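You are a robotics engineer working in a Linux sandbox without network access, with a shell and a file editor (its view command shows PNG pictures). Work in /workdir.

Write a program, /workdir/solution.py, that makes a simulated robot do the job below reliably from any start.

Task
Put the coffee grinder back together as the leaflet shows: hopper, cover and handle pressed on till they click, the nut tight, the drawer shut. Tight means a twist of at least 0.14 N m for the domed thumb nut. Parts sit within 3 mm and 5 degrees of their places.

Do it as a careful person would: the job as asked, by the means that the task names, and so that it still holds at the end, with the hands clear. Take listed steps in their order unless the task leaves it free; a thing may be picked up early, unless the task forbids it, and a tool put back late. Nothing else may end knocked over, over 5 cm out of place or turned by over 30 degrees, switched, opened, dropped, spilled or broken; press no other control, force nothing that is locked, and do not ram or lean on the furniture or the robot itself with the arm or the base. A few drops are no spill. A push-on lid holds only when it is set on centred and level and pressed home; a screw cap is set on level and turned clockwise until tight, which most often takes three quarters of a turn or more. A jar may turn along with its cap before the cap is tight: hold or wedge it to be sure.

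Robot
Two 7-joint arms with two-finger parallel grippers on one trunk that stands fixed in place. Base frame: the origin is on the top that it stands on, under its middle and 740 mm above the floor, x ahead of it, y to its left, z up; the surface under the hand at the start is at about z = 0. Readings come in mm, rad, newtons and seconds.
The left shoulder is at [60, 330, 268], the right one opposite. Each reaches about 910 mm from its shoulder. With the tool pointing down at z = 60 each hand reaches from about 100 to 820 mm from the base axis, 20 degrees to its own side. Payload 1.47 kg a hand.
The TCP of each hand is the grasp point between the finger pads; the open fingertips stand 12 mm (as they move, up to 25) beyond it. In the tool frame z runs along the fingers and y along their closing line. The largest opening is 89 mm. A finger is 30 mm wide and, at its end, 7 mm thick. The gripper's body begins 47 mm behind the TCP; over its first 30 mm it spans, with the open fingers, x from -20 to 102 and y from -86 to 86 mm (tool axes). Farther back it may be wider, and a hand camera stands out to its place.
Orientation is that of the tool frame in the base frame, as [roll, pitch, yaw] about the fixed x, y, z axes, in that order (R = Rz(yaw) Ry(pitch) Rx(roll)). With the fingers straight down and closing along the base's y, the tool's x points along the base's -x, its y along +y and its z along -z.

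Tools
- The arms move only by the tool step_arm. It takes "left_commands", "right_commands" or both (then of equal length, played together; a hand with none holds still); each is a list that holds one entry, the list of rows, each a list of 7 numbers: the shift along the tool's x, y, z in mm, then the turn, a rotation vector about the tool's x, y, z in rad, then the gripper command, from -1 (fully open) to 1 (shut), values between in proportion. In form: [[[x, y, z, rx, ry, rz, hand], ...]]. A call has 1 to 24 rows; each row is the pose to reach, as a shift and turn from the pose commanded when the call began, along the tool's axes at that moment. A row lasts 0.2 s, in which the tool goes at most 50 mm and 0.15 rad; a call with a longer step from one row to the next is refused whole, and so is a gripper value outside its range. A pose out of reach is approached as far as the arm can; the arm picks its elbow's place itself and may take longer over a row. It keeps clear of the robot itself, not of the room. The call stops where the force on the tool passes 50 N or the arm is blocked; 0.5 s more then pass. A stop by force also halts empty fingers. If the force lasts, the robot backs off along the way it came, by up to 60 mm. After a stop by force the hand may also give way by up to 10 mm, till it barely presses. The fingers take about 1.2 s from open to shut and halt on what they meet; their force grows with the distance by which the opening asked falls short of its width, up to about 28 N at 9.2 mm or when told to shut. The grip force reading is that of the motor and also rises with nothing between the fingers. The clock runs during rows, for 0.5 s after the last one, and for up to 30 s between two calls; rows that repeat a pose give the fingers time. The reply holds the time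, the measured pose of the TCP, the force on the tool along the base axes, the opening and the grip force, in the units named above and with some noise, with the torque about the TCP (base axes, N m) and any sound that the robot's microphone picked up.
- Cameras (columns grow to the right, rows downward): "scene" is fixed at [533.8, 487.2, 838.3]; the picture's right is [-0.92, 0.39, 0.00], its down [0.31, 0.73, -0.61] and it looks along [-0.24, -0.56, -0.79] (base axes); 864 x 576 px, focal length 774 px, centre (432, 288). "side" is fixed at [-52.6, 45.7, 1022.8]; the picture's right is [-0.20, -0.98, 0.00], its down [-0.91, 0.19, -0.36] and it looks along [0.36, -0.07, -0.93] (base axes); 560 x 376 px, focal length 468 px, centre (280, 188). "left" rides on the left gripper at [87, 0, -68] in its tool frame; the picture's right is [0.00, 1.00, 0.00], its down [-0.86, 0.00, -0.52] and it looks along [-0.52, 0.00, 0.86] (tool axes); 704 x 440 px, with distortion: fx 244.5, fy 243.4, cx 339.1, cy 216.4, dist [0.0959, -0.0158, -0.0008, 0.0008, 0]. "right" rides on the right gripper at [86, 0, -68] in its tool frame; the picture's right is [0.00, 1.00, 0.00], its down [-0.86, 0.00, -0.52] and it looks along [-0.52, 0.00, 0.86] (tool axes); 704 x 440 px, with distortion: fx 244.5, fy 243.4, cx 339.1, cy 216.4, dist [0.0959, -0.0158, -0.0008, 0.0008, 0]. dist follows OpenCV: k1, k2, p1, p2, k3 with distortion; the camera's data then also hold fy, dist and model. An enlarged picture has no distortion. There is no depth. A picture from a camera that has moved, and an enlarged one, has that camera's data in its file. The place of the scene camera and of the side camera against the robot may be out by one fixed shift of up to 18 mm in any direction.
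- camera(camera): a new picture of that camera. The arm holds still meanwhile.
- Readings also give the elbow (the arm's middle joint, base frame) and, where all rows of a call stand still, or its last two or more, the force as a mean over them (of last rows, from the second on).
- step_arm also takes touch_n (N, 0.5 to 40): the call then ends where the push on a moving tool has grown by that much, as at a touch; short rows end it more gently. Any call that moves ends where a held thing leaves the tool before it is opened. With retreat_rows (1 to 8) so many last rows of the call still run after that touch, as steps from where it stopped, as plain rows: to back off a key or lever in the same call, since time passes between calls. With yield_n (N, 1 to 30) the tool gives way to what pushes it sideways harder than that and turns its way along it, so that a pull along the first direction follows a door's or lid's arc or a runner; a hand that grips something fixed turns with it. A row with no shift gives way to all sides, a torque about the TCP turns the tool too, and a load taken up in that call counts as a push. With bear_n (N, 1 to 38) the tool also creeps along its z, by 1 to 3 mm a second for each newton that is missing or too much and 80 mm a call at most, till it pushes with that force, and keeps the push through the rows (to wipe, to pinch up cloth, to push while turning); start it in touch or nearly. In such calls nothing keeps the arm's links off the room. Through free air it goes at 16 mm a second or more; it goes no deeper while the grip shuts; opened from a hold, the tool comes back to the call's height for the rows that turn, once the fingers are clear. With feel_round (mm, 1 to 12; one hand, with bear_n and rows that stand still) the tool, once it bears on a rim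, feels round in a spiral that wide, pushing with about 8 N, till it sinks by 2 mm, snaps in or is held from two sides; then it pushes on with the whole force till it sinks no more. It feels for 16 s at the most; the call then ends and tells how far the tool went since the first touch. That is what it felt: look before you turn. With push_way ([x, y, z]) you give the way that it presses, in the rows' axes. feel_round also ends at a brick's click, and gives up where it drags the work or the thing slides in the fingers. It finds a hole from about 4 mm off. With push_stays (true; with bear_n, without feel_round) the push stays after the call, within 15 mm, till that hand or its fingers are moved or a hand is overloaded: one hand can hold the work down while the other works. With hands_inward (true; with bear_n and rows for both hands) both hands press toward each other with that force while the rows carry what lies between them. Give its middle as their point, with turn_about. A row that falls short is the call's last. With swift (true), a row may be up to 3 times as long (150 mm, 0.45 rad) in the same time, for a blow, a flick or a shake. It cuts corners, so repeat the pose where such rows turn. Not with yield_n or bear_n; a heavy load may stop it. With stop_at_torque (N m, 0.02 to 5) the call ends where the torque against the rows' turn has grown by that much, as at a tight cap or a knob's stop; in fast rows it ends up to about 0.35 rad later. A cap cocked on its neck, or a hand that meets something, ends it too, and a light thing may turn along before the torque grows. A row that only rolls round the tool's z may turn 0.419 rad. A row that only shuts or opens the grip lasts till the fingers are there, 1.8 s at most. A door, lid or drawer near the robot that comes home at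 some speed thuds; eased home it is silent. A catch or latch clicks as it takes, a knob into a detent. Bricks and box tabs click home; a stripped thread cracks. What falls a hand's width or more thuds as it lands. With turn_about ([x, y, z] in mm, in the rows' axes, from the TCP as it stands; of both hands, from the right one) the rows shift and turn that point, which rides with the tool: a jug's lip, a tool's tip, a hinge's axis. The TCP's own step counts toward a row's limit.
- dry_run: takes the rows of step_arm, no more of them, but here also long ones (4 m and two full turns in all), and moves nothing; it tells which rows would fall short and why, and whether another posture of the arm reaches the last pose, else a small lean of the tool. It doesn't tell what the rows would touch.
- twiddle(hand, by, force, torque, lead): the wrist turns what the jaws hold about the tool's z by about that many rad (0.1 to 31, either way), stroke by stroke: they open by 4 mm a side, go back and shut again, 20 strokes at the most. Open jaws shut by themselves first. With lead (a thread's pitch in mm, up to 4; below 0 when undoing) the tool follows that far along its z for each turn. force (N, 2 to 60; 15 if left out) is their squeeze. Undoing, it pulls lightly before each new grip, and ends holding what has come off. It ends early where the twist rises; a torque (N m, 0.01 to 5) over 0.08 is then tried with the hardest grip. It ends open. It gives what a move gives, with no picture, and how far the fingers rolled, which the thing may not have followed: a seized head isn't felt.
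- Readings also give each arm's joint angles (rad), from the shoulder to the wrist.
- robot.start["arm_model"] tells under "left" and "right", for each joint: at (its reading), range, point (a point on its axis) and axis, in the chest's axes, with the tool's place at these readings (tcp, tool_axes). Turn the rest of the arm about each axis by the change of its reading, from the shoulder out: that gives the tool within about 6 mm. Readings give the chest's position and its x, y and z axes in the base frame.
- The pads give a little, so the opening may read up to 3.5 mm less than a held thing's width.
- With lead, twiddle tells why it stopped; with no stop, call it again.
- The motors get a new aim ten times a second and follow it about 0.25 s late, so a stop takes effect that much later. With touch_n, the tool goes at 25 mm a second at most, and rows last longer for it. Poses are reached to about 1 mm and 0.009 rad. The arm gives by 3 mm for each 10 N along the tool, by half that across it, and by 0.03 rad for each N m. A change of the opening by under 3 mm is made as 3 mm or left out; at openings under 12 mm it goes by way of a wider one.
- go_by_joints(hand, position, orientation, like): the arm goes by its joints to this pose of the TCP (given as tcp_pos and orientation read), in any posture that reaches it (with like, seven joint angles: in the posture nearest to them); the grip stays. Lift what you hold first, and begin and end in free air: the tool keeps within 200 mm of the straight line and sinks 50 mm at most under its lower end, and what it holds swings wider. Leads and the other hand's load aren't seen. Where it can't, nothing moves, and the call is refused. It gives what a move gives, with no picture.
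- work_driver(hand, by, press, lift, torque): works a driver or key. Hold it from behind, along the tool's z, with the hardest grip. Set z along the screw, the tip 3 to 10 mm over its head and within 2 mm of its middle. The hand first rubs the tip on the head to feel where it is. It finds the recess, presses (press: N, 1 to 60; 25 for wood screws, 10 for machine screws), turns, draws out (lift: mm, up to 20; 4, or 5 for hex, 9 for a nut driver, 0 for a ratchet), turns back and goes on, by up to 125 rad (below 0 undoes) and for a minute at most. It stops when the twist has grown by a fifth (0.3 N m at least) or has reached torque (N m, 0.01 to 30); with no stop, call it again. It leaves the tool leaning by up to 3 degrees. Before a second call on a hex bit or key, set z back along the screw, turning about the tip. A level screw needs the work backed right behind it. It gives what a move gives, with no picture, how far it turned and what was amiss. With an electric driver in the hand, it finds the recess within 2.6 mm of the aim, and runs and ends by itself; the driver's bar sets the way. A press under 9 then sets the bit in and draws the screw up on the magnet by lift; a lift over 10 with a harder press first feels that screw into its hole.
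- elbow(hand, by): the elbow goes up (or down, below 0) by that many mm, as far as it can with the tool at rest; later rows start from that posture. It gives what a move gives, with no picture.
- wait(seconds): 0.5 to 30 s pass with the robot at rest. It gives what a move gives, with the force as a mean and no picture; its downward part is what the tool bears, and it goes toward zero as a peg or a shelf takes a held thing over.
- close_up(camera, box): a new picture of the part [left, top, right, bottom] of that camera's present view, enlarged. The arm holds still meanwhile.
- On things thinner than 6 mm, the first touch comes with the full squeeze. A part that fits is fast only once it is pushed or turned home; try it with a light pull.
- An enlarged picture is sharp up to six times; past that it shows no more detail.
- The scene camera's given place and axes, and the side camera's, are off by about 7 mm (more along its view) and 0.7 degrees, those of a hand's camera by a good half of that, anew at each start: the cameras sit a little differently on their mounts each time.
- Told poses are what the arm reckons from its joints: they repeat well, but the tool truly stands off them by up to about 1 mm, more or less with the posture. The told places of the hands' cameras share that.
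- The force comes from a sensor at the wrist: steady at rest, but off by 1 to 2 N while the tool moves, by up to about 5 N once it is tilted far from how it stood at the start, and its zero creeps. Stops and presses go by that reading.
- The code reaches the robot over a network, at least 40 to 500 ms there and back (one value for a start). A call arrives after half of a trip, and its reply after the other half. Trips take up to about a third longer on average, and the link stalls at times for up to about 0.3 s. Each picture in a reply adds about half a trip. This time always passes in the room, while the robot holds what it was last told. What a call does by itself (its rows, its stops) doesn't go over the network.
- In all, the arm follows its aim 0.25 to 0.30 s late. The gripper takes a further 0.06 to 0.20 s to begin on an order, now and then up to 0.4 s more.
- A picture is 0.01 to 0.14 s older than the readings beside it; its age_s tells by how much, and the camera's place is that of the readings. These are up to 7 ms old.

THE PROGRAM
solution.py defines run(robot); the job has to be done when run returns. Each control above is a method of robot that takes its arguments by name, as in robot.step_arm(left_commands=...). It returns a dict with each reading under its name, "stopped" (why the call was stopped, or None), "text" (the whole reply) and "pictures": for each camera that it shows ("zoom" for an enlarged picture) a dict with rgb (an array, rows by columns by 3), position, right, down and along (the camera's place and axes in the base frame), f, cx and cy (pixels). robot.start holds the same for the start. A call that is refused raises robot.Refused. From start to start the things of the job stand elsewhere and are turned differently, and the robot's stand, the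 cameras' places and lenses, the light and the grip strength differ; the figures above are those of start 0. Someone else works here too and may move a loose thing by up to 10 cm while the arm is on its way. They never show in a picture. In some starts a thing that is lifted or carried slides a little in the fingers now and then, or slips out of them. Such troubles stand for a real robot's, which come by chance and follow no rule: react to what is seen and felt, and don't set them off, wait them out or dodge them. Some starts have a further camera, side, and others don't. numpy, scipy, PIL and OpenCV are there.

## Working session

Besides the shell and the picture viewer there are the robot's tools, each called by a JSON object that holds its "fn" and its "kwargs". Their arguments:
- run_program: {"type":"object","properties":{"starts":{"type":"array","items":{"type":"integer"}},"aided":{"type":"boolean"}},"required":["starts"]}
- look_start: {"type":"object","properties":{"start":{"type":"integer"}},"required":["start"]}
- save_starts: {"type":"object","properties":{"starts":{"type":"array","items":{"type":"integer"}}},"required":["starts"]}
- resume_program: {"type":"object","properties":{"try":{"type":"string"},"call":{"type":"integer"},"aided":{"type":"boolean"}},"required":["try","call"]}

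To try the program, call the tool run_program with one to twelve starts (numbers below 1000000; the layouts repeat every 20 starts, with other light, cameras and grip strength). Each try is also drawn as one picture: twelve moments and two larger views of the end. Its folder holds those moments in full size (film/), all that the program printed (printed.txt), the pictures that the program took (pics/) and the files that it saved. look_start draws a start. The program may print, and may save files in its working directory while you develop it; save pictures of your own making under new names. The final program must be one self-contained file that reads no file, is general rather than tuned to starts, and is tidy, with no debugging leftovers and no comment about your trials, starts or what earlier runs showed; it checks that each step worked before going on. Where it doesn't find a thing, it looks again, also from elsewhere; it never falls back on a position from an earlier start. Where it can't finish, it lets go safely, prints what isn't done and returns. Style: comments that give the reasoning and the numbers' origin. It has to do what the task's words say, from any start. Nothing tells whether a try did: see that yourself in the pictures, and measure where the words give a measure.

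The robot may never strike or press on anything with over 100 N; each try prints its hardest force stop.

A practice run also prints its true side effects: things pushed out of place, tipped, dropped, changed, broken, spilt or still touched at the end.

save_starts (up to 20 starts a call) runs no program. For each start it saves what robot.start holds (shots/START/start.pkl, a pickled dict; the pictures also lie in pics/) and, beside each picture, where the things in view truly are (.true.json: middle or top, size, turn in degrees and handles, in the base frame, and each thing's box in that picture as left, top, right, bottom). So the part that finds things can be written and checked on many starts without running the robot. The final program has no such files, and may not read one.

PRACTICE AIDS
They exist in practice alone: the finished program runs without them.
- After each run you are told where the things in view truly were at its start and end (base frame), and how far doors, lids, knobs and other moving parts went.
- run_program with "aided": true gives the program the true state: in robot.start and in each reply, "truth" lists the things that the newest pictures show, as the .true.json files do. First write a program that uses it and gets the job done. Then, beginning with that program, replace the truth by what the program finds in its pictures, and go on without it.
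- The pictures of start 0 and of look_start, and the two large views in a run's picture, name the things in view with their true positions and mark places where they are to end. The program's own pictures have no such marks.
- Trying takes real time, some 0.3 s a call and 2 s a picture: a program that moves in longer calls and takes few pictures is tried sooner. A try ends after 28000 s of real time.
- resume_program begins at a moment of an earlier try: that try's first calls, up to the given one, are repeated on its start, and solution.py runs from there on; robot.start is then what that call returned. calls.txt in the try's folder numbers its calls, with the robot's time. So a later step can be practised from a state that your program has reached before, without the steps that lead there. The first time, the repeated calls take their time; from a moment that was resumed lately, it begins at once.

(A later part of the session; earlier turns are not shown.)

```bash
cd /workdir; grep -v "matches\|  force" runs/041_start27/printed.txt | cut -c1-210 | sed -n 1,200p | tail -75
```

```text
[91 193s]  fit seen_in_hand ring 0.63 e122 [279.8 -48.3  26.8] y-0.0 t0.4 moved [ 0.  -0.2  1.2] 0.5deg TRUE [279.0, -48.0, 26.0] y119.0 t0
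[92 196s]  gap 52.1
[92 196s] put_down [421.2 104.9  10. ] y120.0 t0.0
[96 202s]  fit seen_in_hand ring 0.53 e101 [421.6 105.4  70.3] y120.0 t0.5 moved [ 0.  -0.2 -1.2] 0.6deg TRUE [422.0, 105.0, 71.0] y-121.0 t0
[96 202s]  load [ 0.3  0.2 -1.2] y-0.0 t0.6 52.1 TRUE [422.0, 105.0, 71.0] y-121.0 t0
[108 223s]  fit look_closely ring 0.62 e418 [423.3 104.   26.2] y120.0 t0.0 moved [ 1.9 -0.6  1.5] 0.3deg TRUE [422.0, 104.0, 26.0] y-121.0 t0
[108 223s]  fit levelled ring 0.62 e417 [423.3 104.   26. ] y120.0 t0.0 moved [-0. -0.  0.] 0.0deg TRUE [422.0, 104.0, 26.0] y-121.0 t0
[108 223s] pick drawer lean 0.00 cost 0.9 gap 85 w 69 [20.    0.   30.52]
[114 233s]  fit pick drawer 0.32 e82 [ 244.  -287.6   29.2] y-136.0 t0.0 moved [-0.2  0.   0. ] 0.1deg TRUE [243.0, -288.0, 29.0] y134.0 t0
[126 250s]  fit seen_in_hand drawer 0.28 e32 [ 245.3 -288.7   29.6] y-135.8 t1.2 moved [ 0.5 -0.8  0.5] 1.2deg TRUE [244.0, -289.0, 29.0] y134.0 t0
[127 252s]  gap 70.0
[128 270s] STOP go_by_joints stopped (left hand): the held thing left the tool; the commanded pose is now the measured one
Trying again: it slipped out of the fingers
[133 277s]   peek housing [420.0, -55.0, 58.0] y-90.0 t0 | hopper [516.0, 180.0, 27.0] y-87.0 t12 | cover [297.0, 112.0, 29.0] y81.0 t0 | spindle [475.0, -180.0, 86.0] y-90.0 t0 | crank [389.0, -271.0, 24.0] y-
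[147 303s]  fit look_closely drawer 0.37 e358 [ 249.3 -206.3   28.2] y159.4 t0.9 moved [0.1 0.4 0.5] 0.6deg TRUE [248.0, -206.0, 29.0] y69.0 t0
[147 303s]  fit look_closely drawer 0.37 e358 [ 249.3 -206.3   28.2] y159.4 t0.9 moved [0.  0.1 0.1] 0.2deg TRUE [248.0, -206.0, 29.0] y69.0 t0
[147 303s]  fit look_closely drawer 0.27 e197 [ 249.3 -206.2   24.7] y160.4 t177.6 moved [-0.   0.  -0.2] 0.2deg TRUE [248.0, -206.0, 29.0] y69.0 t0
[147 303s]  fit levelled drawer 0.35 e326 [ 249.4 -206.2   29.2] y159.3 t0.0 moved [0.1 0.1 0. ] 0.0deg TRUE [248.0, -206.0, 29.0] y69.0 t0
[147 303s] pick drawer lean 0.00 cost 0.7 gap 85 w 69 [20.    0.   30.52]
[152 315s]  fit pick drawer 0.34 e86 [ 249.3 -206.7   29.2] y159.4 t0.0 moved [-0.1 -0.5  0. ] 0.0deg TRUE [248.0, -206.0, 29.0] y69.0 t0
[164 332s]  fit seen_in_hand drawer 0.19 e16 [ 248.8 -207.3   29.5] y159.2 t0.7 moved [-0.  -0.   0.4] 0.7deg TRUE [248.0, -207.0, 29.0] y69.0 t0
[165 334s]  gap 70.0
[169 353s]  fit seen_in_hand drawer 0.22 e21 [297.7 -55.   65.7] y-0.0 t2.6 moved [ 0.2 -0.3  2.8] 1.7deg TRUE [298.0, -54.0, 62.0] y-90.0 t0
[169 353s]  load [-0.5  0.   3.8] y0.0 t1.7 70.0 TRUE [298.0, -54.0, 62.0] y-90.0 t0
[182 382s]  fed drawer [3.2 0.6 0.4]
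[192 398s]  fit look_closely drawer 0.23 e97 [348.5 -54.6  37.5] y-0.2 t6.2 moved [ 0.4 -0.2 -4.1] 6.1deg TRUE [348.0, -54.0, 38.0] y-90.0 t6
[208 432s]  fit see_housing housing 0.62 e310 [422.2 -55.4  57.5] y-0.2 t0.0 moved [ 1.  -0.4  0. ] 0.1deg TRUE [421.0, -55.0, 58.0] y-90.0 t0
[214 442s]  fit look_closely drawer 0.26 e25 [403.4 -55.4  41.7] y-0.4 t0.6 moved [-0.6 -0.3  2.5] 0.7deg TRUE [404.0, -55.0, 39.0] y-90.0 t0
[215 443s] CHECKPOINT 1 real 550 cpu 135
[215 443s] ===== burr ring
[221 452s]  fit look_closely ring 0.64 e440 [423.4 104.   26. ] y120.0 t0.2 moved [ 0.1 -0.  -0. ] 0.2deg TRUE [422.0, 104.0, 26.0] y-121.0 t0
[221 452s]  fit levelled ring 0.64 e436 [423.3 104.   26. ] y120.0 t0.0 moved [-0.1  0.   0. ] 0.0deg TRUE [422.0, 104.0, 26.0] y-121.0 t0
[221 452s] pick ring lean 0.00 cost 1.1 gap 68 w 52.2 [ 0.    0.   46.64]
[225 466s]  fit pick ring 0.61 e133 [422.9 104.   26. ] y120.0 t0.0 moved [-0.4 -0.1  0. ] 0.0deg TRUE [422.0, 104.0, 26.0] y-121.0 t0
[237 483s]  fit seen_in_hand ring 0.63 e122 [423.6 104.3  26.6] y120.2 t0.4 moved [0.3 0.2 0.3] 0.3deg TRUE [423.0, 105.0, 26.0] y-121.0 t0
[238 485s]  gap 52.1
[241 488s]  fit seen_in_hand ring 0.61 e119 [422.7 -55.2 141.9] y104.7 t0.6 moved [ 0.  -0.1 -1.2] 0.2deg TRUE [422.0, -55.0, 141.0] y-139.0 t0
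[241 488s]  load [-0.1 -0.1 -1.2] y-0.0 t0.2 52.1 TRUE [422.0, -55.0, 141.0] y-139.0 t0
[248 503s]  fed ring [0.1 0.5 0.1]
[257 519s]  fit look_closely ring 0.64 e374 [422.9 -54.8  99.1] y104.7 t0.1 moved [ 0.6  0.1 -0.1] 0.0deg TRUE [422.0, -55.0, 99.0] y-139.0 t0
[258 521s] CHECKPOINT 2 real 635 cpu 145
[258 521s] ===== spindle
[264 530s]  fit look_closely spindle 0.23 e88 [ 476.2 -180.    85.7] y-90.0 t0.1 moved [-0.   0.  -0.4] 0.1deg TRUE [475.0, -180.0, 86.0] y-90.0 t0
[264 530s]  fit levelled spindle 0.23 e90 [ 476.2 -179.9   86.2] y-90.0 t0.0 moved [0.  0.1 0. ] 0.0deg TRUE [475.0, -180.0, 86.0] y-90.0 t0
[264 530s] pick spindle lean 0.00 cost 0.5 gap 24 w 7.9 [  0.    0.  130.8]
[269 543s]  fit pick spindle 0.40 e71 [ 476.1 -180.    86.2] y-90.0 t0.0 moved [-0.1 -0.1  0. ] 0.0deg TRUE [475.0, -180.0, 86.0] y-90.0 t0
[281 559s]  fit seen_in_hand spindle 0.24 e25 [ 476.3 -178.7   87.4] y-90.1 t2.0 moved [0.  1.7 1.3] 2.2deg TRUE [476.0, -179.0, 86.0] y-90.0 t0
[282 561s]  gap 8.0
[285 565s]  fit seen_in_hand spindle 0.16 e11 [421.8 -52.7 214. ] y-90.3 t2.4 moved [-0.1  0.1  0.1] 0.2deg TRUE [421.0, -54.0, 213.0] y-90.0 t0
[285 565s]  load [0. 0. 0.] y-0.0 t0.0 8.0 TRUE [421.0, -54.0, 213.0] y-90.0 t0
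[293 588s]  fed spindle [ 0.4 -0.7 -0. ]
[303 606s]  fit look_closely spindle 0.36 e141 [420.7 -55.2 139. ] y-90.0 t1.9 moved [-1.9  0.8 -0.2] 1.9deg TRUE [420.0, -55.0, 139.0] y-90.0 t2
[304 608s] CHECKPOINT 3 real 721 cpu 152
[304 608s] ===== hopper
[310 617s]  fit look_closely hopper 0.31 e189 [517.  179.8  26.6] y0.2 t11.6 moved [-0.3 -0.2  0.4] 0.0deg TRUE [516.0, 180.0, 27.0] y-87.0 t12
[310 617s] pick hopper lean 0.50 cost 3.2 gap 19 w 3.1 [-44.02  -6.6   63.4 ]
[314 627s]  fit pick hopper 0.32 e74 [516.9 180.3  26.6] y0.2 t11.6 moved [-0.2  0.5  0. ] 0.0deg TRUE [516.0, 180.0, 27.0] y-87.0 t12
[326 643s]  fit seen_in_hand hopper 0.22 e29 [517.4 180.7  29. ] y-0.1 t11.3 moved [0.4 0.6 2.3] 0.4deg TRUE [517.0, 182.0, 27.0] y-84.0 t11
[327 645s]  gap 3.1
[331 651s]  fit seen_in_hand hopper 0.30 e54 [422.  -55.6 260.5] y74.6 t0.5 moved [-0.1  0.  -1. ] 0.3deg TRUE [421.0, -55.0, 260.0] y-11.0 t1
[331 651s]  load [ 0.  -0.  -1.3] y0.0 t0.0 3.1 TRUE [421.0, -55.0, 260.0] y-11.0 t1
[342 689s]  fed hopper [ 0.1 -0.8 -2.4]
[354 708s]  fit look_closely hopper 0.29 e164 [422.  -55.4 127. ] y75.1 t0.2 moved [-0.2  0.9  1.6] 0.0deg TRUE [421.0, -55.0, 128.0] y-11.0 t0
[359 721s] STOP step_arm stopped in row 2 (left hand): the force on the tool passed its limit at 74 N (the readings are from after the stop); the commanded pose is now the measured one
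Trying again: stopped in row 2 (left hand): the force on the tool passed its limit at 74 N (the readings are from after the stop); the commanded pose is now the measured one
[362 725s]   peek housing [421.0, -55.0, 58.0] y-90.0 t0 | hopper [421.0, -55.0, 128.0] y-11.0 t0 | cover [297.0, 112.0, 29.0] y81.0 t0 | spindle [417.0, -58.0, 139.0] y-90.0 t5 | crank [389.0, -271.0, 24.0] y-
[411 827s]  fit look_closely hopper 0.31 e171 [422.2 -55.8 127.6] y75.1 t0.4 moved [ 0.2 -0.4  0.5] 0.5deg TRUE [421.0, -55.0, 128.0] y-11.0 t0
[415 834s] STOP step_arm stopped in row 2 (left hand): the force on the tool passed its limit at 73 N (the readings are from after the stop); the commanded pose is now the measured one
Trying again: stopped in row 2 (left hand): the force on the tool passed its limit at 73 N (the readings are from after the stop); the commanded pose is now the measured one
[418 838s]   peek housing [421.0, -55.0, 58.0] y-90.0 t0 | hopper [421.0, -55.0, 128.0] y-11.0 t0 | cover [297.0, 112.0, 29.0] y81.0 t0 | spindle [416.0, -59.0, 139.0] y-90.0 t6 | crank [389.0, -271.0, 24.0] y-
[467 940s]  fit look_closely hopper 0.30 e167 [422.2 -55.8 127.4] y75.1 t0.4 moved [-0.   0.  -0.1] 0.1deg TRUE [421.0, -55.0, 128.0] y-11.0 t0
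[471 948s] STOP step_arm stopped in row 2 (left hand): the force on the tool passed its limit at 60 N (the readings are from after the stop); the commanded pose is now the measured one
Trying again: stopped in row 2 (left hand): the force on the tool passed its limit at 60 N (the readings are from after the stop); the commanded pose is now the measured one
[474 952s]   peek housing [421.0, -55.0, 58.0] y-90.0 t0 | hopper [421.0, -55.0, 128.0] y-11.0 t0 | cover [297.0, 112.0, 29.0] y81.0 t0 | spindle [416.0, -59.0, 139.0] y-90.0 t6 | crank [389.0, -271.0, 24.0] y-
[474 952s] NOT DONE hopper
```

```bash
cd /workdir; grep -v "matches" runs/041_start29/printed.txt | cut -c1-200 | awk '/force/{c++; if(c>3) next} !/  force/{c=0} {print}' | sed -n 1,175p
```

```text
[0 0s] ===== finding the grinder
[8 11s]  fit find_housing housing 0.28 e217 [ 369.8 -106.4   58.4] y-0.1 t0.0 moved [-2.2 -0.4  0.9] 0.1deg TRUE [370.0, -105.0, 58.0] y-90.0 t0
[22 33s]  fit calibrate housing 0.43 e668 [ 369.7 -105.3   57.4] y0.0 t0.0 moved [-0.   1.2 -0.1] 0.1deg TRUE [370.0, -105.0, 58.0] y-90.0 t0
[22 33s]  fit calibrate housing 0.43 e672 [ 369.8 -105.2   57.5] y-0.0 t0.0 moved [0.  0.  0.1] 0.0deg TRUE [370.0, -105.0, 58.0] y-90.0 t0
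[22 33s]  fit calibrate housing 0.43 e673 [ 369.8 -105.2   57.6] y-0.0 t0.0 moved [0. 0. 0.] 0.0deg TRUE [370.0, -105.0, 58.0] y-90.0 t0
[22 33s] mount [-1.4  0.5 -0.5] y0.0 t0.5
[62 92s] REFUSED go_by_joints it found no way there; nothing moved
[63 94s] REFUSED go_by_joints it found no way there; nothing moved
[64 94s] REFUSED go_by_joints it found no way there; nothing moved
[69 103s] REFUSED go_by_joints it found no way there; nothing moved
[74 144s] CHECKPOINT 0 real 641 cpu 37
[74 144s] ===== drawer
[80 153s]  fit look_closely drawer 0.33 e283 [ 211.1 -352.    27.2] y-45.7 t7.2 moved [0.3 0.7 1. ] 0.3deg TRUE [212.0, -352.0, 28.0] y-136.0 t8
[80 153s]  fit look_closely drawer 0.32 e279 [ 211.1 -352.    27.3] y-45.7 t7.2 moved [-0.   0.  -0.2] 0.0deg TRUE [212.0, -352.0, 28.0] y-136.0 t8
[80 153s]  fit look_closely drawer 0.30 e208 [ 210.9 -351.1   24.1] y-45.9 t172.3 moved [ 0.1  0.1 -0.4] 0.1deg TRUE [212.0, -352.0, 28.0] y-136.0 t8
[86 167s]  fit look_closely cover 0.41 e172 [ 181.8 -144.6   28.5] y0.0 t0.1 moved [ 0.4 -0.6  1. ] 0.8deg TRUE [183.0, -144.0, 29.0] y-176.0 t0
[86 167s]  fit levelled cover 0.41 e172 [ 181.8 -144.6   28.5] y0.0 t0.0 moved [0. 0. 0.] 0.0deg TRUE [183.0, -144.0, 29.0] y-176.0 t0
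[86 167s] pick cover lean 0.00 cost 0.8 gap 41 w 25 [ 0.    0.   50.86]
[92 180s]  fit pick cover 0.44 e60 [ 182.3 -143.9   28.5] y0.0 t0.0 moved [0.6 0.7 0. ] 0.0deg TRUE [183.0, -144.0, 29.0] y-176.0 t0
[104 194s]  fit seen_in_hand cover 0.37 e36 [ 180.9 -144.6   29.7] y-0.4 t1.5 moved [-1.   0.3  1.1] 1.4deg TRUE [182.0, -144.0, 29.0] y-176.0 t0
[105 196s]  gap 25.1
[105 196s] put_down [249.8  54.8  10. ] y30.0 t0.0
[107 199s]  fit seen_in_hand cover 0.41 e41 [248.   53.6  74.8] y30.0 t1.5 moved [-0.4 -0.1  0.2] 0.2deg TRUE [249.0, 54.0, 74.0] y-145.0 t0
[107 199s]  load [0. 0. 0.] y-0.0 t0.0 25.1 TRUE [249.0, 54.0, 74.0] y-145.0 t0
[119 218s]  fit look_closely cover 0.43 e182 [249.1  54.   27.8] y29.9 t0.5 moved [-1.  -0.5 -0.6] 0.7deg TRUE [250.0, 55.0, 29.0] y-146.0 t0
[119 218s]  fit levelled cover 0.38 e156 [249.1  54.1  28.5] y29.9 t0.0 moved [0.  0.1 0. ] 0.0deg TRUE [250.0, 55.0, 29.0] y-146.0 t0
[119 218s] pick drawer lean 0.60 cost 8.3 gap 20 w 4.3 [90.85  6.64 39.9 ]
[125 230s]  fit pick drawer 0.27 e56 [ 211.1 -352.8   27.2] y-46.0 t7.2 moved [-0.  -0.8  0. ] 0.3deg TRUE [212.0, -352.0, 28.0] y-136.0 t8
[137 245s]  fit seen_in_hand drawer 0.31 e56 [ 211.5 -352.6   28.3] y-45.9 t7.0 moved [-0.1 -0.6  1.3] 1.0deg TRUE [212.0, -352.0, 28.0] y-136.0 t8
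[138 247s]  gap 4.9
[138 247s] put_down [372.4  84.9  10. ] y-60.0 t0.0
[143 255s]  fit seen_in_hand drawer 0.37 e73 [389.9  54.3  75.6] y-60.0 t1.8 moved [ 0.  -0.3  0.1] 0.8deg TRUE [390.0, 55.0, 74.0] y-150.0 t1
[143 255s]  load [0. 0. 0.] y0.0 t0.0 4.9 TRUE [390.0, 55.0, 74.0] y-150.0 t1
[155 272s]  fit look_closely drawer 0.38 e375 [389.6  53.8  28.9] y-60.1 t0.3 moved [-0.1 -0.6 -0.4] 0.2deg TRUE [390.0, 54.0, 29.0] y-150.0 t0
[155 272s]  fit look_closely drawer 0.39 e390 [389.5  53.8  29.2] y-60.0 t0.2 moved [ 0.   0.  -0.1] 0.2deg TRUE [390.0, 54.0, 29.0] y-150.0 t0
[155 272s]  fit look_closely drawer 0.26 e174 [389.6  54.3  28.5] y-60.2 t175.9 moved [-0.  -0.   0.1] 0.6deg TRUE [390.0, 54.0, 29.0] y-150.0 t0
[155 272s]  fit levelled drawer 0.39 e388 [389.6  53.8  29.2] y-60.0 t0.0 moved [ 0.1 -0.   0. ] 0.0deg TRUE [390.0, 54.0, 29.0] y-150.0 t0
[155 272s] pick drawer lean 0.00 cost 0.9 gap 85 w 69 [20.    0.   30.52]
[160 283s]  fit pick drawer 0.38 e106 [389.6  54.6  29.2] y-60.2 t0.0 moved [0.  0.8 0. ] 0.2deg TRUE [390.0, 54.0, 29.0] y-150.0 t0
[172 298s]  fit seen_in_hand drawer 0.22 e26 [389.1  54.   29.1] y-60.1 t0.3 moved [-0.7 -0.3 -0.1] 0.7deg TRUE [390.0, 54.0, 29.0] y-150.0 t0
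[173 300s]  gap 69.9
[178 330s]  fit seen_in_hand drawer 0.26 e36 [ 245.4 -105.    62.1] y0.1 t0.7 moved [-0.1  0.8 -0.5] 0.5deg TRUE [245.0, -105.0, 62.0] y-90.0 t0
[178 330s]  load [-0.1  0.  -0.2] y0.0 t0.5 69.9 TRUE [245.0, -105.0, 62.0] y-90.0 t0
[183 336s]   force [ 230.1 -105.6   58.3] [ 0.1  0.3 -0.5]
[186 343s]   force [ 239.7 -105.6   49.9] [-0.2  0.3  0.4]
[192 358s]  fed drawer [ 2.7  0.7 -0.3]
[202 372s]  fit look_closely drawer 0.24 e113 [ 293.  -105.4   37.1] y-0.7 t6.0 moved [-3.3 -0.7 -1.4] 6.4deg TRUE [294.0, -105.0, 38.0] y-90.0 t6
[217 402s]  fit see_housing housing 0.45 e288 [ 370.6 -105.6   57.7] y-0.1 t0.0 moved [ 0.9 -0.3  0.2] 0.1deg TRUE [371.0, -105.0, 58.0] y-90.0 t0
[223 411s]  fit look_closely drawer 0.36 e37 [ 352.2 -105.4   39.5] y0.3 t1.0 moved [-0.4 -0.2  0.3] 1.1deg TRUE [354.0, -105.0, 39.0] y-90.0 t0
[224 412s] CHECKPOINT 1 real 1755 cpu 78
[224 412s] ===== burr ring
[231 424s]  fit look_closely ring 0.62 e399 [171.3 151.4  16.1] y0.0 t0.0 moved [ 0.6 -0.4  0.5] 0.0deg TRUE [172.0, 152.0, 16.0] y-123.0 t0
[231 424s]  fit levelled ring 0.61 e398 [171.3 151.4  16. ] y0.0 t0.0 moved [-0.  0.  0.] 0.0deg TRUE [172.0, 152.0, 16.0] y-123.0 t0
[231 424s] pick ring lean 0.40 cost 3.4 gap 68 w 52.2 [-0.9   3.36 50.88]
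[236 435s]  fit pick ring 0.58 e128 [171.  151.8  16. ] y0.0 t0.0 moved [-0.2  0.4  0. ] 0.0deg TRUE [172.0, 152.0, 16.0] y-123.0 t0
[248 450s]  fit seen_in_hand ring 0.60 e117 [171.  151.8  16.6] y0.5 t0.0 moved [-1.  -0.2  0.3] 0.7deg TRUE [172.0, 152.0, 16.0] y-123.0 t0
[249 452s]  gap 52.1
[253 457s]  fit seen_in_hand ring 0.61 e121 [ 369.3 -107.2  143.6] y29.8 t0.8 moved [-0.2  0.   0.1] 0.2deg TRUE [369.0, -106.0, 142.0] y-93.0 t1
[253 457s]  load [ 0. -0.  0.] y-0.0 t0.0 52.1 TRUE [369.0, -106.0, 142.0] y-93.0 t1
[254 458s]   force [ 367.7 -102.8  177.7] [ 0.   0.4 -1.8]
[257 467s]  fed ring [0.1 0.5 0.6]
[266 479s]  fit look_closely ring 0.66 e377 [ 369.8 -106.    99.1] y29.9 t0.2 moved [-1.  -0.9 -0.5] 0.3deg TRUE [370.0, -106.0, 99.0] y-94.0 t0
[267 480s] CHECKPOINT 2 real 2066 cpu 85
[267 480s] ===== spindle
[273 490s]  fit look_closely spindle 0.28 e115 [ 424.8 -230.3   85.8] y-90.0 t0.2 moved [-0.  -0.  -0.4] 0.2deg TRUE [425.0, -230.0, 86.0] y-90.0 t0
[273 490s]  fit levelled spindle 0.27 e109 [ 424.9 -230.1   86.1] y-90.0 t0.0 moved [0.1 0.2 0. ] 0.0deg TRUE [425.0, -230.0, 86.0] y-90.0 t0
[273 490s] pick spindle lean 0.00 cost 0.5 gap 24 w 7.9 [  0.    0.  130.8]
[278 501s]  fit pick spindle 0.39 e71 [ 424.6 -230.3   86.1] y-90.0 t0.0 moved [-0.3 -0.2  0. ] 0.0deg TRUE [425.0, -230.0, 86.0] y-90.0 t0
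[290 516s]  fit seen_in_hand spindle 0.19 e16 [ 423.5 -229.5   87. ] y-89.9 t1.7 moved [-1.2  0.6  0.9] 1.7deg TRUE [425.0, -230.0, 86.0] y-90.0 t0
[291 518s]  gap 8.1
[295 522s]  fit seen_in_hand spindle 0.23 e25 [ 369.5 -106.   213.4] y-89.9 t0.3 moved [ 0.1 -1.  -0.5] 1.4deg TRUE [370.0, -106.0, 213.0] y-90.0 t0
[295 522s]  load [ 2.4  1.4 -0.5] y-0.0 t1.4 8.1 TRUE [370.0, -106.0, 213.0] y-90.0 t0
[296 523s]   force [ 370.5 -105.6  267.6] [ 0.1  0.2 -1. ]
[303 543s]  fed spindle [ 0.3  0.5 -0.5]
[312 558s]  fit look_closely spindle 0.37 e185 [ 369.5 -104.9  139.1] y-89.7 t0.0 moved [-1.4  0.3  0.5] 0.1deg TRUE [370.0, -105.0, 139.0] y-90.0 t0
[313 559s] CHECKPOINT 3 real 2426 cpu 93
[313 559s] ===== hopper
[319 568s]  fit look_closely hopper 0.36 e248 [336.1 166.7  20.8] y-0.0 t0.1 moved [-0.1 -0.2  0.7] 0.1deg TRUE [337.0, 167.0, 22.0] y28.0 t0
[319 568s]  fit levelled hopper 0.35 e245 [336.1 166.6  21.6] y-0.0 t0.0 moved [ 0.  -0.1  0. ] 0.0deg TRUE [337.0, 167.0, 22.0] y28.0 t0
[319 568s] pick hopper lean 0.50 cost 3.1 gap 19 w 3.1 [-16.29 -41.42  63.4 ]
[324 577s]  fit pick hopper 0.32 e74 [336.2 166.8  21.6] y-0.0 t0.0 moved [0.1 0.2 0. ] 0.0deg TRUE [337.0, 167.0, 22.0] y28.0 t0
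[336 591s]  fit seen_in_hand hopper 0.11 e3 [334.9 165.2  23.7] y0.0 t0.3 moved [-0.4 -0.9  2.7] 0.4deg TRUE [334.0, 167.0, 22.0] y31.0 t1
[337 593s]  gap 3.5
[341 599s]  fit seen_in_hand hopper 0.22 e30 [ 369.9 -105.7  261. ] y-45.0 t1.1 moved [-0.5 -0.2 -0.2] 0.6deg TRUE [370.0, -104.0, 260.0] y-14.0 t1
[341 599s]  load [ 0. -0.  0.] y-0.0 t0.0 3.5 TRUE [370.0, -104.0, 260.0] y-14.0 t1
[342 601s]   force [ 330.2 -122.6  300.2] [-0.1  0.1 -0.4]
[352 636s]  fed hopper [-0.3 -0.6 -1.2]
[365 655s]  fit look_closely hopper 0.29 e159 [ 370.2 -105.   127.3] y-45.0 t0.1 moved [-0.2  1.1  0.6] 0.1deg TRUE [371.0, -105.0, 128.0] y-15.0 t0
[372 668s]   force [374.6 -98.6 169.6] [-0.1 -0.2  0.2]
[374 671s]   force [374.7 -98.4 164.6] [ 0.  -0.2  0.6]
[375 672s]   push [374.8 -98.6 164.5] [-0.3  0.7  4.3]
[376 673s]   push [374.9 -98.7 164.3] [-0.4 -0.1  9.8]
[377 674s]   push [374.9 -99.1 164.3] [-0.5  2.1 14.2]
[378 676s]   push [374.9 -99.5 163.8] [-1.9  2.9 20. ]
[379 678s] HEARD snap
[379 678s]   push [375.4 -98.7 162.9] [-0.4  1.8 22.7]
[380 679s] STOP step_arm stopped in row 4 (left hand): the held thing left the tool; the commanded pose is now the measured one
[390 692s]  fit look_closely hopper 0.25 e123 [ 370.3 -105.6  126.5] y-45.0 t0.2 moved [ 0.1 -0.6 -0.7] 0.3deg TRUE [371.0, -105.0, 127.0] y-15.0 t0
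[391 692s]   peek housing [371.0, -105.0, 58.0] y-90.0 t0 | hopper [371.0, -105.0, 127.0] y-15.0 t0 | cover [250.0, 55.0, 29.0] y-146.0 t0 | spindle [370.0, -105.0, 139.0] y-90.0 t0 | crank [312.0, -2
[392 694s] CHECKPOINT 4 real 3318 cpu 104
[392 694s] ===== cover
[399 704s]  fit look_closely cover 0.42 e176 [248.7  54.5  28. ] y29.9 t0.5 moved [-0.3  0.4 -0.5] 0.5deg TRUE [250.0, 55.0, 29.0] y-146.0 t0
[399 704s]  fit levelled cover 0.38 e158 [248.8  54.5  28.5] y29.9 t0.0 moved [ 0.1 -0.   0. ] 0.0deg TRUE [250.0, 55.0, 29.0] y-146.0 t0
[406 713s]  fit see_spindle spindle 0.41 e137 [ 370.2 -105.3  139. ] y-89.6 t0.2 moved [-0.5  0.2 -0.1] 0.3deg TRUE [370.0, -105.0, 139.0] y-90.0 t0
[406 713s] spindle tip [-0.72  0.37  0.  ] [ 370.2 -105.4   62.9] y-89.7 t0.1 TRUE [370.0, -105.0, 139.0] y-90.0 t0
[406 713s] pick cover lean 0.00 cost 0.7 gap 41 w 25 [ 0.    0.   50.86]
[412 725s]  fit pick cover 0.40 e54 [248.7  54.5  28.5] y29.9 t0.0 moved [-0.1 -0.   0. ] 0.0deg TRUE [250.0, 55.0, 29.0] y-146.0 t0
[421 736s]  fit seen_in_hand cover 0.38 e38 [248.1  53.7  29. ] y29.9 t0.7 moved [-0.4 -0.6  0.5] 0.7deg TRUE [249.0, 54.0, 29.0] y-146.0 t0
[422 738s]  gap 25.7
[426 743s]  fit seen_in_hand cover 0.37 e35 [ 369.8 -106.1  255.4] y0.1 t1.2 moved [ 0.1 -0.6 -0.3] 1.5deg TRUE [371.0, -106.0, 256.0] y-175.0 t0
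[426 743s]  load [ 0.4 -0.7 -0.3] y0.0 t1.3 25.7 TRUE [371.0, -106.0, 256.0] y-175.0 t0
[427 745s]   force [ 370.3 -105.3  288. ] [-0.1  0.3 -0.4]
[435 770s]  fed cover [0.1 0.4 0.1]
[444 784s]  fit look_closely cover 0.35 e120 [ 370.  -105.8  161.1] y0.1 t0.6 moved [-0.8 -0.6  0.3] 0.7deg TRUE [371.0, -105.0, 161.0] y-176.0 t0
[450 792s]  fit see_spindle spindle 0.44 e109 [ 370.2 -105.3  139. ] y-91.1 t0.2 moved [-0.4  0.3 -0.2] 1.3deg TRUE [370.0, -105.0, 139.0] y-90.0 t0
[450 792s] spindle tip [-0.77  0.29  0.  ] [ 370.5 -105.3   62.8] y-91.5 t0.2 TRUE [370.0, -105.0, 139.0] y-90.0 t0
[459 806s]   force [ 369.6 -105.9  209.6] [0.  0.2 0.4]
[461 810s]   force [ 370.5 -105.5  204.4] [-0.1  0.2  1. ]
[462 811s]   push [ 370.2 -105.3  204.3] [-0.2  0.5  4. ]
[463 812s]   push [ 370.5 -105.6  204.3] [-0.4  0.9  5.5]
[464 814s]   push [ 370.5 -105.5  204.3] [0.  0.4 6.5]
[465 815s]   push [ 370.6 -105.6  204.2] [-0.6  1.6  9.6]
[466 816s]   push [ 370.4 -105.5  204.2] [ 0.   1.  10.5]
[467 817s]   push [ 370.5 -105.6  204.1] [-0.5  2.  13.5]
[468 819s]   push [ 370.6 -105.7  204.1] [-0.9  2.7 15.2]
[469 820s]   push [ 370.5 -105.7  204. ] [-1.   2.7 17.6]
[470 821s] HEARD snap
[470 821s]   push [ 370.6 -105.   203.2] [-1.8  3.  18.1]
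[478 835s]  fit look_closely cover 0.40 e117 [ 370.7 -106.2  159.2] y0.1 t1.1 moved [ 0.7 -0.4 -1.9] 0.8deg TRUE [371.0, -105.0, 160.0] y-176.0 t0
[479 835s]   peek housing [371.0, -105.0, 58.0] y-90.0 t0 | hopper [371.0, -105.0, 127.0] y-15.0 t0 | cover [371.0, -105.0, 160.0] y-176.0 t0 | spindle [371.0, -105.0, 139.0] y-90.0 t0 | crank [312.0,
[480 837s] CHECKPOINT 5 real 4535 cpu 118
[480 837s] ===== collar
[487 849s]  fit look_closely collar 0.48 e162 [ 424.6 -300.3   19.9] y0.1 t0.5 moved [-0.2  0.1  1. ] 3.4deg TRUE [425.0, -300.0, 20.0] y-90.0 t0
[487 849s]  fit levelled collar 0.48 e173 [ 424.6 -300.4   20.1] y0.1 t0.0 moved [-0. -0.  0.] 0.0deg TRUE [425.0, -300.0, 20.0] y-90.0 t0
[493 859s]  fit see_spindle spindle 0.43 e87 [ 370.3 -105.4  138.9] y-89.5 t0.1 moved [-0.4  0.2 -0.2] 2.1deg TRUE [371.0, -105.0, 139.0] y-90.0 t0
[493 859s] spindle tip [-0.58  0.22  0.  ] [ 370.4 -105.3   62.8] y-89.4 t0.1 TRUE [371.0, -105.0, 139.0] y-90.0 t0
[493 859s] pick collar lean 0.20 cost 2.3 gap 46 w 29.7 [ 0.   -5.84 28.13]
[498 868s]  fit pick collar 0.48 e61 [ 424.7 -299.9   20.1] y0.1 t0.0 moved [0.1 0.5 0. ] 0.0deg TRUE [425.0, -300.0, 20.0] y-90.0 t0
[510 882s]  fit seen_in_hand collar 0.45 e39 [ 424.4 -301.1   21.8] y0.4 t0.8 moved [-0.5 -0.1  1.7] 0.9deg TRUE [425.0, -300.0, 20.0] y-90.0 t0
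[511 884s]  gap 30.0
[514 888s]  fit seen_in_hand collar 0.46 e41 [ 369.3 -105.8  243.3] y30.6 t1.9 moved [-0.4 -0.2  0.5] 1.0deg TRUE [369.0, -105.0, 241.0] y-60.0 t0
[514 888s]  load [0. 0. 0.] y0.0 t0.0 30.0 TRUE [369.0, -105.0, 241.0] y-60.0 t0
[515 889s]   force [ 373.1 -110.1  265. ] [-0.1 -0.1  0.1]
[521 900s]   force [ 372.9 -110.5  231.7] [ 1.7 -1.4  1.4]
[528 913s]  fed collar [ 0.6 -0.5  0.6]
[538 930s]  fit look_closely collar 0.43 e129 [ 369.4 -105.5  182.1] y30.7 t1.1 moved [-1.3  0.4 -0.6] 1.0deg TRUE [370.0, -105.0, 182.0] y-60.0 t0
[539 932s] CHECKPOINT 6 real 5394 cpu 126
[539 932s] ===== washer
[547 944s]  fit look_closely washer 0.53 e144 [ 364.7 -300.3   19.5] y-0.0 t0.4 moved [-0.2  0.5  1.1] 1.8deg TRUE [365.0, -300.0, 20.0] y-90.0 t0
[547 944s]  fit levelled washer 0.52 e157 [ 364.7 -300.2   20. ] y-0.0 t0.0 moved [-0.   0.1  0. ] 0.0deg TRUE [365.0, -300.0, 20.0] y-90.0 t0
[553 954s]  fit see_spindle spindle 0.35 e61 [ 370.1 -105.5  139.3] y-90.4 t0.2 moved [-0.5  0.1  0.1] 0.9deg TRUE [371.0, -105.0, 139.0] y-90.0 t0
[553 954s] spindle tip [-0.74  0.37  0.  ] [ 370.2 -105.7   63.1] y-91.2 t0.2 TRUE [371.0, -105.0, 139.0] y-90.0 t0
[553 954s] pick washer lean 0.00 cost 2.4 gap 38 w 22.1 [ 0.   0.  25.7]
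[558 965s]  fit pick washer 0.50 e50 [ 364.5 -300.3   20. ] y-0.0 t0.0 moved [-0.2 -0.1  0. ] 0.0deg TRUE [365.0, -300.0, 20.0] y-90.0 t0
[570 979s]  fit seen_in_hand washer 0.51 e36 [ 365.1 -301.7   21.2] y0.0 t0.3 moved [-0.  -0.8  1.5] 0.1deg TRUE [365.0, -301.0, 20.0] y-90.0 t0
[571 981s]  gap 21.9
[574 985s]  fit seen_in_hand washer 0.58 e43 [ 369.7 -105.5  240.1] y-61.3 t0.7 moved [-0.2  0.  -0.9] 0.7deg TRUE [370.0, -106.0, 240.0] y-151.0 t0
[574 985s]  load [-0.1  0.  -0.9] y0.0 t0.7 21.9 TRUE [370.0, -106.0, 240.0] y-151.0 t0
[575 986s]   force [ 370.5 -105.4  263.3] [-0.2  0.1  0.6]
[581 1000s]  fed washer [ 0.5 -0.1 -0.5]
[591 1016s]  fit look_closely washer 0.52 e118 [ 369.7 -106.3  188.7] y-61.3 t1.1 moved [-0.7 -0.9  1. ] 0.7deg TRUE [370.0, -106.0, 189.0] y-151.0 t0
[592 1018s] CHECKPOINT 7 real 6187 cpu 134
[592 1018s] ===== crank
[599 1027s]  fit look_closely crank 0.44 e300 [ 311.7 -240.6   21.9] y177.5 t0.7 moved [ 0.3 -0.3  1. ] 1.2deg TRUE [312.0, -240.0, 22.0] y178.0 t0
[599 1027s]  fit look_closely crank 0.44 e302 [ 311.8 -240.6   21.9] y177.5 t0.7 moved [-0. -0.  0.] 0.3deg TRUE [312.0, -240.0, 22.0] y178.0 t0
[599 1027s]  fit look_closely crank 0.12 e16 [ 311.6 -247.2   21.8] y179.0 t47.1 moved [ 0.1 -0.4 -0.2] 1.6deg TRUE [312.0, -240.0, 22.0] y178.0 t0
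[599 1027s]  fit levelled crank 0.42 e291 [ 311.8 -240.6   22. ] y177.4 t0.0 moved [0. 0. 0.] 0.1deg TRUE [312.0, -240.0, 22.0] y178.0 t0
[605 1037s]  fit see_spindle spindle 0.35 e70 [ 370.  -105.5  138.7] y-91.7 t0.2 moved [-0.7  0.  -0.5] 0.4deg TRUE [370.0, -105.0, 139.0] y-90.0 t0
[605 1037s] spindle tip [-1.01 -0.    0.  ] [ 370.2 -105.5   62.5] y-91.8 t0.2 TRUE [370.0, -105.0, 139.0] y-90.0 t0
[605 1037s] pick crank lean 0.00 cost 1.5 gap 36 w 20.2 [ 0.    0.   26.98]
[610 1046s]  fit pick crank 0.51 e92 [ 311.2 -240.7   22. ] y177.4 t0.0 moved [-0.6 -0.2  0. ] 0.0deg TRUE [312.0, -240.0, 22.0] y178.0 t0
[622 1060s]  fit seen_in_hand crank 0.12 e5 [ 312.7 -240.    25.8] y177.5 t2.6 moved [-0.  -3.4  5.3] 2.2deg TRUE [312.0, -240.0, 22.0] y-179.0 t0
[623 1062s]  gap 20.0
[627 1068s]  fit seen_in_hand crank 0.26 e29 [ 367.7 -142.6  251. ] y-92.1 t1.0 moved [-3.9 -0.3 -2.9] 3.0deg TRUE [368.0, -144.0, 249.0] y-92.0 t1
[627 1068s]  load [-0.6  0.  -1. ] y0.0 t3.0 20.0 TRUE [368.0, -144.0, 249.0] y-92.0 t1
```

```bash
cd /workdir; grep -v "matches" runs/041_start29/printed.txt | cut -c1-190 | sed -n '/^\[627 /,/^\[900 /p' | head -90; grep -n "Trying\|spindle tip\|fed \|peek" runs/041_start29/printed.txt | tail -32 | cut -c1-170
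```

```text
[627 1068s]  fit seen_in_hand crank 0.26 e29 [ 367.7 -142.6  251. ] y-92.1 t1.0 moved [-3.9 -0.3 -2.9] 3.0deg TRUE [368.0, -144.0, 249.0] y-92.0 t1
[627 1068s]  load [-0.6  0.  -1. ] y0.0 t3.0 20.0 TRUE [368.0, -144.0, 249.0] y-92.0 t1
[628 1069s]   force [ 369.6 -105.2  263.7] [-0.2 -0.1 -0.2]
[634 1077s]   force [ 369.4 -104.2  241.2] [0.1 0.  0.7]
[636 1080s]   force [ 369.5 -104.4  241.2] [-0.1 -0.1  0.8]
[643 1088s]   force [ 370.1 -104.8  241.4] [-0.1  0.1  0.7]
[645 1091s]   force [ 370.1 -104.9  241.5] [-0.2  0.   0.6]
[647 1093s]   force [ 370.2 -105.   241.5] [-0.1 -0.1  0.7]
[649 1096s]   force [ 370.2 -105.4  241.1] [0.  0.  0.7]
[651 1098s]   force [ 370.1 -105.6  241.1] [-0.1 -0.1  0.6]
[653 1101s]   force [ 369.9 -105.4  241.1] [-0.1 -0.1  0.7]
[655 1104s]   force [ 371.1 -104.9  241.4] [-0.2 -0.1  0.9]
[662 1112s]   force [ 369.9 -105.2  241.4] [0.  0.  0.7]
[664 1114s]   force [ 370.  -105.3  241.4] [-0.2  0.1  0.8]
[671 1123s]   force [ 370.4 -104.9  241.4] [-0.1 -0.1  0.7]
[673 1125s]   force [ 370.  -104.6  241.4] [-0.1  0.   0.7]
[675 1128s]   force [ 370.8 -104.5  241.4] [-0.2  0.   0.6]
[677 1130s]   force [ 370.8 -104.6  241.4] [-0.2 -0.1  0.8]
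[684 1139s]   force [ 369.3 -105.5  241.7] [-0.3 -0.1  0.6]
[686 1141s]   force [ 368.5 -105.   241.2] [-0.2 -0.1  0.7]
[688 1144s]   force [ 368.9 -105.4  241.2] [-0.1  0.   0.7]
[690 1146s]   force [ 368.6 -105.2  241.2] [-0.1  0.   0.6]
[692 1149s]   force [ 368.2 -105.1  241.3] [-0.1  0.   0.8]
[699 1157s]   force [ 369.7 -103.2  241.4] [-0.2 -0.1  0.7]
[701 1160s]   force [ 370.1 -103.6  241.4] [-0.2  0.1  0.8]
[708 1168s]   force [ 370.3 -106.5  241.3] [-0.2  0.2  0.8]
[715 1177s]   force [ 370.  -103.7  241.3] [-0.1 -0.1  0.7]
[717 1179s]   force [ 370.  -103.7  241.3] [-0.3  0.   0.7]
[719 1182s]   force [ 370.1 -103.7  241.3] [-0.2  0.1  0.7]
[721 1184s]   force [ 369.2 -103.9  241.2] [-0.2  0.2  0.2]
[723 1187s]   force [ 369.4 -104.1  241.2] [-0.2  0.   0.5]
[725 1190s]   force [ 369.  -103.8  241.4] [0.  0.1 0.6]
[727 1192s]   force [ 369.4 -104.2  241.4] [-0.1 -0.1  0.7]
Trying again: the crank does not go in
[729 1195s] put_down [250.6  71.5  10. ] y-90.0 t0.0
[733 1200s]  fit seen_in_hand crank 0.45 e61 [249.9  34.6  71.4] y-90.0 t1.0 moved [-3.9 -0.7 -3.6] 4.1deg TRUE [250.0, 33.0, 70.0] y-90.0 t2
[733 1200s]  load [-0.9  0.  -0.9] y0.0 t4.1 20.0 TRUE [250.0, 33.0, 70.0] y-90.0 t2
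[741 1211s]   peek housing [369.0, -104.0, 58.0] y-90.0 t0 | hopper [369.0, -104.0, 127.0] y-15.0 t0 | cover [369.0, -104.0, 160.0] y-176.0 t0 | spindle [368.0, -103.0, 139.0] y-91.0 t0 | cr
[747 1220s]  fit look_closely crank 0.36 e219 [250.   32.6  21.7] y-90.3 t0.6 moved [-0.7 -2.1  1. ] 0.7deg TRUE [251.0, 33.0, 22.0] y-90.0 t0
[747 1220s]  fit look_closely crank 0.36 e223 [250.   32.6  21.7] y-90.3 t0.6 moved [ 0.1 -0.   0.1] 0.6deg TRUE [251.0, 33.0, 22.0] y-90.0 t0
[747 1220s]  fit look_closely crank 0.10 e-1 [250.1  31.3  22.9] y88.8 t5.8 moved [0.1 0.  0.1] 1.2deg TRUE [251.0, 33.0, 22.0] y-90.0 t0
[747 1220s]  fit levelled crank 0.35 e216 [250.   32.6  22. ] y-90.3 t0.0 moved [-0.  0.  0.] 0.0deg TRUE [251.0, 33.0, 22.0] y-90.0 t0
[754 1229s]  fit see_spindle spindle 0.13 e6 [ 372.4 -104.7  139.3] y-91.1 t1.3 moved [1.7 0.8 0.2] 1.5deg TRUE [368.0, -103.0, 139.0] y-91.0 t0
[754 1229s] spindle tip [3.37 1.64 0.  ] [ 370.9 -105.5   63.3] y-91.2 t1.3 TRUE [368.0, -103.0, 139.0] y-91.0 t0
[754 1229s] pick crank lean 0.00 cost 0.7 gap 36 w 20.2 [ 0.    0.   26.98]
[760 1240s]  fit pick crank 0.45 e85 [250.1  32.2  22. ] y-90.2 t0.0 moved [ 0.  -0.4  0. ] 0.0deg TRUE [251.0, 33.0, 22.0] y-90.0 t0
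[772 1254s]  fit seen_in_hand crank 0.47 e68 [248.4  33.   21. ] y-90.4 t1.6 moved [-0.6  0.  -1.1] 1.5deg TRUE [249.0, 33.0, 22.0] y-90.0 t0
[773 1256s]  gap 20.0
[777 1260s]  fit seen_in_hand crank 0.47 e61 [ 372.4 -141.1  247.6] y-91.3 t0.7 moved [-0.3 -0.   0.4] 0.7deg TRUE [373.0, -141.0, 248.0] y-91.0 t0
[777 1260s]  load [ 0.2  0.  -0.1] y0.0 t0.7 20.0 TRUE [373.0, -141.0, 248.0] y-91.0 t0
[778 1262s]   force [ 373.9 -104.   263.6] [-0.1  0.2 -0.4]
[784 1270s]   force [ 374.  -105.   242.2] [-0.1  0.   0.6]
[791 1279s]   force [ 374.  -104.9  242.1] [-0.1  0.2  0.5]
[793 1281s]   force [ 374.3 -105.3  242.1] [-0.3  0.1  0.5]
[795 1284s]   force [ 373.7 -104.8  242.1] [-0.1  0.2  0.6]
[802 1292s]   force [ 373.6 -103.8  242.1] [-0.1  0.1  0.6]
[809 1300s]   force [ 373.2 -103.3  242. ] [ 0.1 -0.1  0.4]
[811 1303s]   force [ 373.4 -103.5  242. ] [-0.2  0.2  0.6]
[818 1312s]   force [ 374.8 -104.2  242.1] [-0.2  0.2  0.5]
[820 1314s]   force [ 375.7 -103.9  242. ] [-0.6 -0.1  0.4]
[822 1317s]   force [ 375.5 -103.7  242. ] [-0.4  0.1  0.4]
[824 1319s]   force [ 375.8 -104.2  242. ] [-0.2  0.1  0.6]
[831 1327s]   force [ 373.8 -106.1  242. ] [-0.2  0.2  0.5]
[833 1330s]   force [ 373.9 -106.2  242. ] [-0.2  0.2  0.5]
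[835 1332s]   force [ 373.9 -106.2  242. ] [-0.2  0.1  0.3]
[837 1335s]   force [ 373.3 -105.6  241.8] [-0.3  0.1  0.6]
[844 1344s]   force [ 374.2 -103.2  242.2] [-0.3  0.1  0.6]
[851 1352s]   force [ 373.6 -105.4  242.2] [-0.2  0.1  0.5]
[853 1354s]   force [ 373.6 -105.5  242.2] [-0.2  0.1  0.5]
[855 1357s]   force [ 373.1 -104.8  242.1] [ 0.1 -0.1  0.4]
[857 1360s]   force [ 373.3 -105.3  242.1] [-0.2 -0.1  0.4]
[859 1362s]   force [ 373.4 -106.   242. ] [-0.2  0.   0.3]
[861 1365s]   force [ 373.6 -105.5  242. ] [-0.2  0.   0.3]
[863 1368s]   force [ 373.6 -105.7  242. ] [-0.1 -0.1  0.4]
[865 1370s]   force [ 373.  -105.2  242.1] [-0.1 -0.1  0.5]
[867 1373s]   force [ 373.1 -105.4  242.1] [0.  0.  0.4]
[869 1375s]   force [ 373.9 -105.1  242. ] [-0.2  0.   0.4]
[871 1378s]   force [ 373.9 -105.3  242. ] [-0.4  0.   0.3]
[873 1380s]   force [ 373.8 -105.4  242. ] [-0.3 -0.1  0.4]
[875 1383s]   force [ 373.8 -105.6  242. ] [-0.2 -0.2  0.4]
[877 1386s]   force [ 373.7 -105.7  242.2] [-0.2  0.   0.3]
Trying again: the crank does not go in
[879 1389s] put_down [250.6  71.5  10. ] y-90.0 t0.0
[883 1393s]  fit seen_in_hand crank 0.46 e65 [249.7  35.   65.1] y-90.2 t2.3 moved [-0.4  0.  -0.3] 0.2deg TRUE [251.0, 35.0, 67.0] y-90.0 t1
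[883 1393s]  load [ 0.2  0.  -0.1] y0.0 t0.7 20.0 TRUE [251.0, 35.0, 67.0] y-90.0 t1
[891 1405s]   peek housing [369.0, -104.0, 58.0] y-90.0 t0 | hopper [369.0, -104.0, 127.0] y-15.0 t0 | cover [369.0, -104.0, 160.0] y-176.0 t0 | spindle [368.0, -103.0, 139.0] y-91.0 t0 | cr
[898 1418s]  fit look_closely crank 0.40 e251 [249.6  33.2  22. ] y-90.3 t0.2 moved [-0.8 -0.9 -0.5] 0.5deg TRUE [250.0, 34.0, 22.0] y-90.0 t0
[898 1418s]  fit look_closely crank 0.40 e250 [249.6  33.2  22. ] y-90.3 t0.2 moved [ 0.2 -0.1  0.2] 0.2deg TRUE [250.0, 34.0, 22.0] y-90.0 t0
[898 1418s]  fit look_closely crank 0.20 e91 [255.2  32.7  25.2] y-90.7 t51.7 moved [ 0.2  0.1 -0.4] 0.9deg TRUE [250.0, 34.0, 22.0] y-90.0 t0
[898 1418s]  fit levelled crank 0.40 e251 [249.6  33.2  22. ] y-90.3 t0.0 moved [-0.  0.  0.] 0.0deg TRUE [250.0, 34.0, 22.0] y-90.0 t0
57:[192 358s]  fed drawer [ 2.7  0.7 -0.3]
72:[257 467s]  fed ring [0.1 0.5 0.6]
85:[303 543s]  fed spindle [ 0.3  0.5 -0.5]
98:[352 636s]  fed hopper [-0.3 -0.6 -1.2]
110:[391 692s]   peek housing [371.0, -105.0, 58.0] y-90.0 t0 | hopper [371.0, -105.0, 127.0] y-15.0 t0 | cover [250.0, 55.0, 29.0] y-146.0 t0 | spindle [370.0, -105.0, 1
116:[406 713s] spindle tip [-0.72  0.37  0.  ] [ 370.2 -105.4   62.9] y-89.7 t0.1 TRUE [370.0, -105.0, 139.0] y-90.0 t0
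124:[435 770s]  fed cover [0.1 0.4 0.1]
127:[450 792s] spindle tip [-0.77  0.29  0.  ] [ 370.5 -105.3   62.8] y-91.5 t0.2 TRUE [370.0, -105.0, 139.0] y-90.0 t0
141:[479 835s]   peek housing [371.0, -105.0, 58.0] y-90.0 t0 | hopper [371.0, -105.0, 127.0] y-15.0 t0 | cover [371.0, -105.0, 160.0] y-176.0 t0 | spindle [371.0, -105.0
147:[493 859s] spindle tip [-0.58  0.22  0.  ] [ 370.4 -105.3   62.8] y-89.4 t0.1 TRUE [371.0, -105.0, 139.0] y-90.0 t0
156:[528 913s]  fed collar [ 0.6 -0.5  0.6]
163:[553 954s] spindle tip [-0.74  0.37  0.  ] [ 370.2 -105.7   63.1] y-91.2 t0.2 TRUE [371.0, -105.0, 139.0] y-90.0 t0
171:[581 1000s]  fed washer [ 0.5 -0.1 -0.5]
181:[605 1037s] spindle tip [-1.01 -0.    0.  ] [ 370.2 -105.5   62.5] y-91.8 t0.2 TRUE [370.0, -105.0, 139.0] y-90.0 t0
219:Trying again: the crank does not go in
223:[741 1211s]   peek housing [369.0, -104.0, 58.0] y-90.0 t0 | hopper [369.0, -104.0, 127.0] y-15.0 t0 | cover [369.0, -104.0, 160.0] y-176.0 t0 | spindle [368.0, -103.
230:[754 1229s] spindle tip [3.37 1.64 0.  ] [ 370.9 -105.5   63.3] y-91.2 t1.3 TRUE [368.0, -103.0, 139.0] y-91.0 t0
268:Trying again: the crank does not go in
272:[891 1405s]   peek housing [369.0, -104.0, 58.0] y-90.0 t0 | hopper [369.0, -104.0, 127.0] y-15.0 t0 | cover [369.0, -104.0, 160.0] y-176.0 t0 | spindle [368.0, -103.
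279:Trying again: the spindle is not seen
280:[908 1433s]   peek housing [369.0, -104.0, 58.0] y-90.0 t0 | hopper [369.0, -104.0, 127.0] y-15.0 t0 | cover [369.0, -104.0, 160.0] y-176.0 t0 | spindle [368.0, -103.
287:[923 1455s] spindle tip [3.08 2.11 0.  ] [ 371.  -105.5   63.2] y-91.0 t1.3 TRUE [368.0, -103.0, 139.0] y-91.0 t0
311:Trying again: the crank does not go in
315:[1061 1628s]   peek housing [369.0, -104.0, 58.0] y-90.0 t0 | hopper [369.0, -104.0, 127.0] y-15.0 t0 | cover [369.0, -104.0, 160.0] y-176.0 t0 | spindle [368.0, -103
322:[1074 1651s] spindle tip [3.15 1.81 0.  ] [ 371.  -105.5   63.2] y-91.4 t1.3 TRUE [368.0, -103.0, 139.0] y-91.0 t0
346:Trying again: the crank does not go in
350:[1216 1829s]   peek housing [369.0, -104.0, 58.0] y-90.0 t0 | hopper [369.0, -104.0, 127.0] y-15.0 t0 | cover [369.0, -104.0, 160.0] y-176.0 t0 | spindle [368.0, -103
357:[1230 1854s] spindle tip [3.32 1.79 0.  ] [ 370.6 -105.6   63.8] y-91.3 t1.4 TRUE [368.0, -103.0, 139.0] y-91.0 t0
380:Trying again: the crank does not go in
384:[1371 2031s]   peek housing [369.0, -104.0, 58.0] y-90.0 t0 | hopper [369.0, -104.0, 127.0] y-15.0 t0 | cover [369.0, -104.0, 160.0] y-176.0 t0 | spindle [368.0, -103
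```

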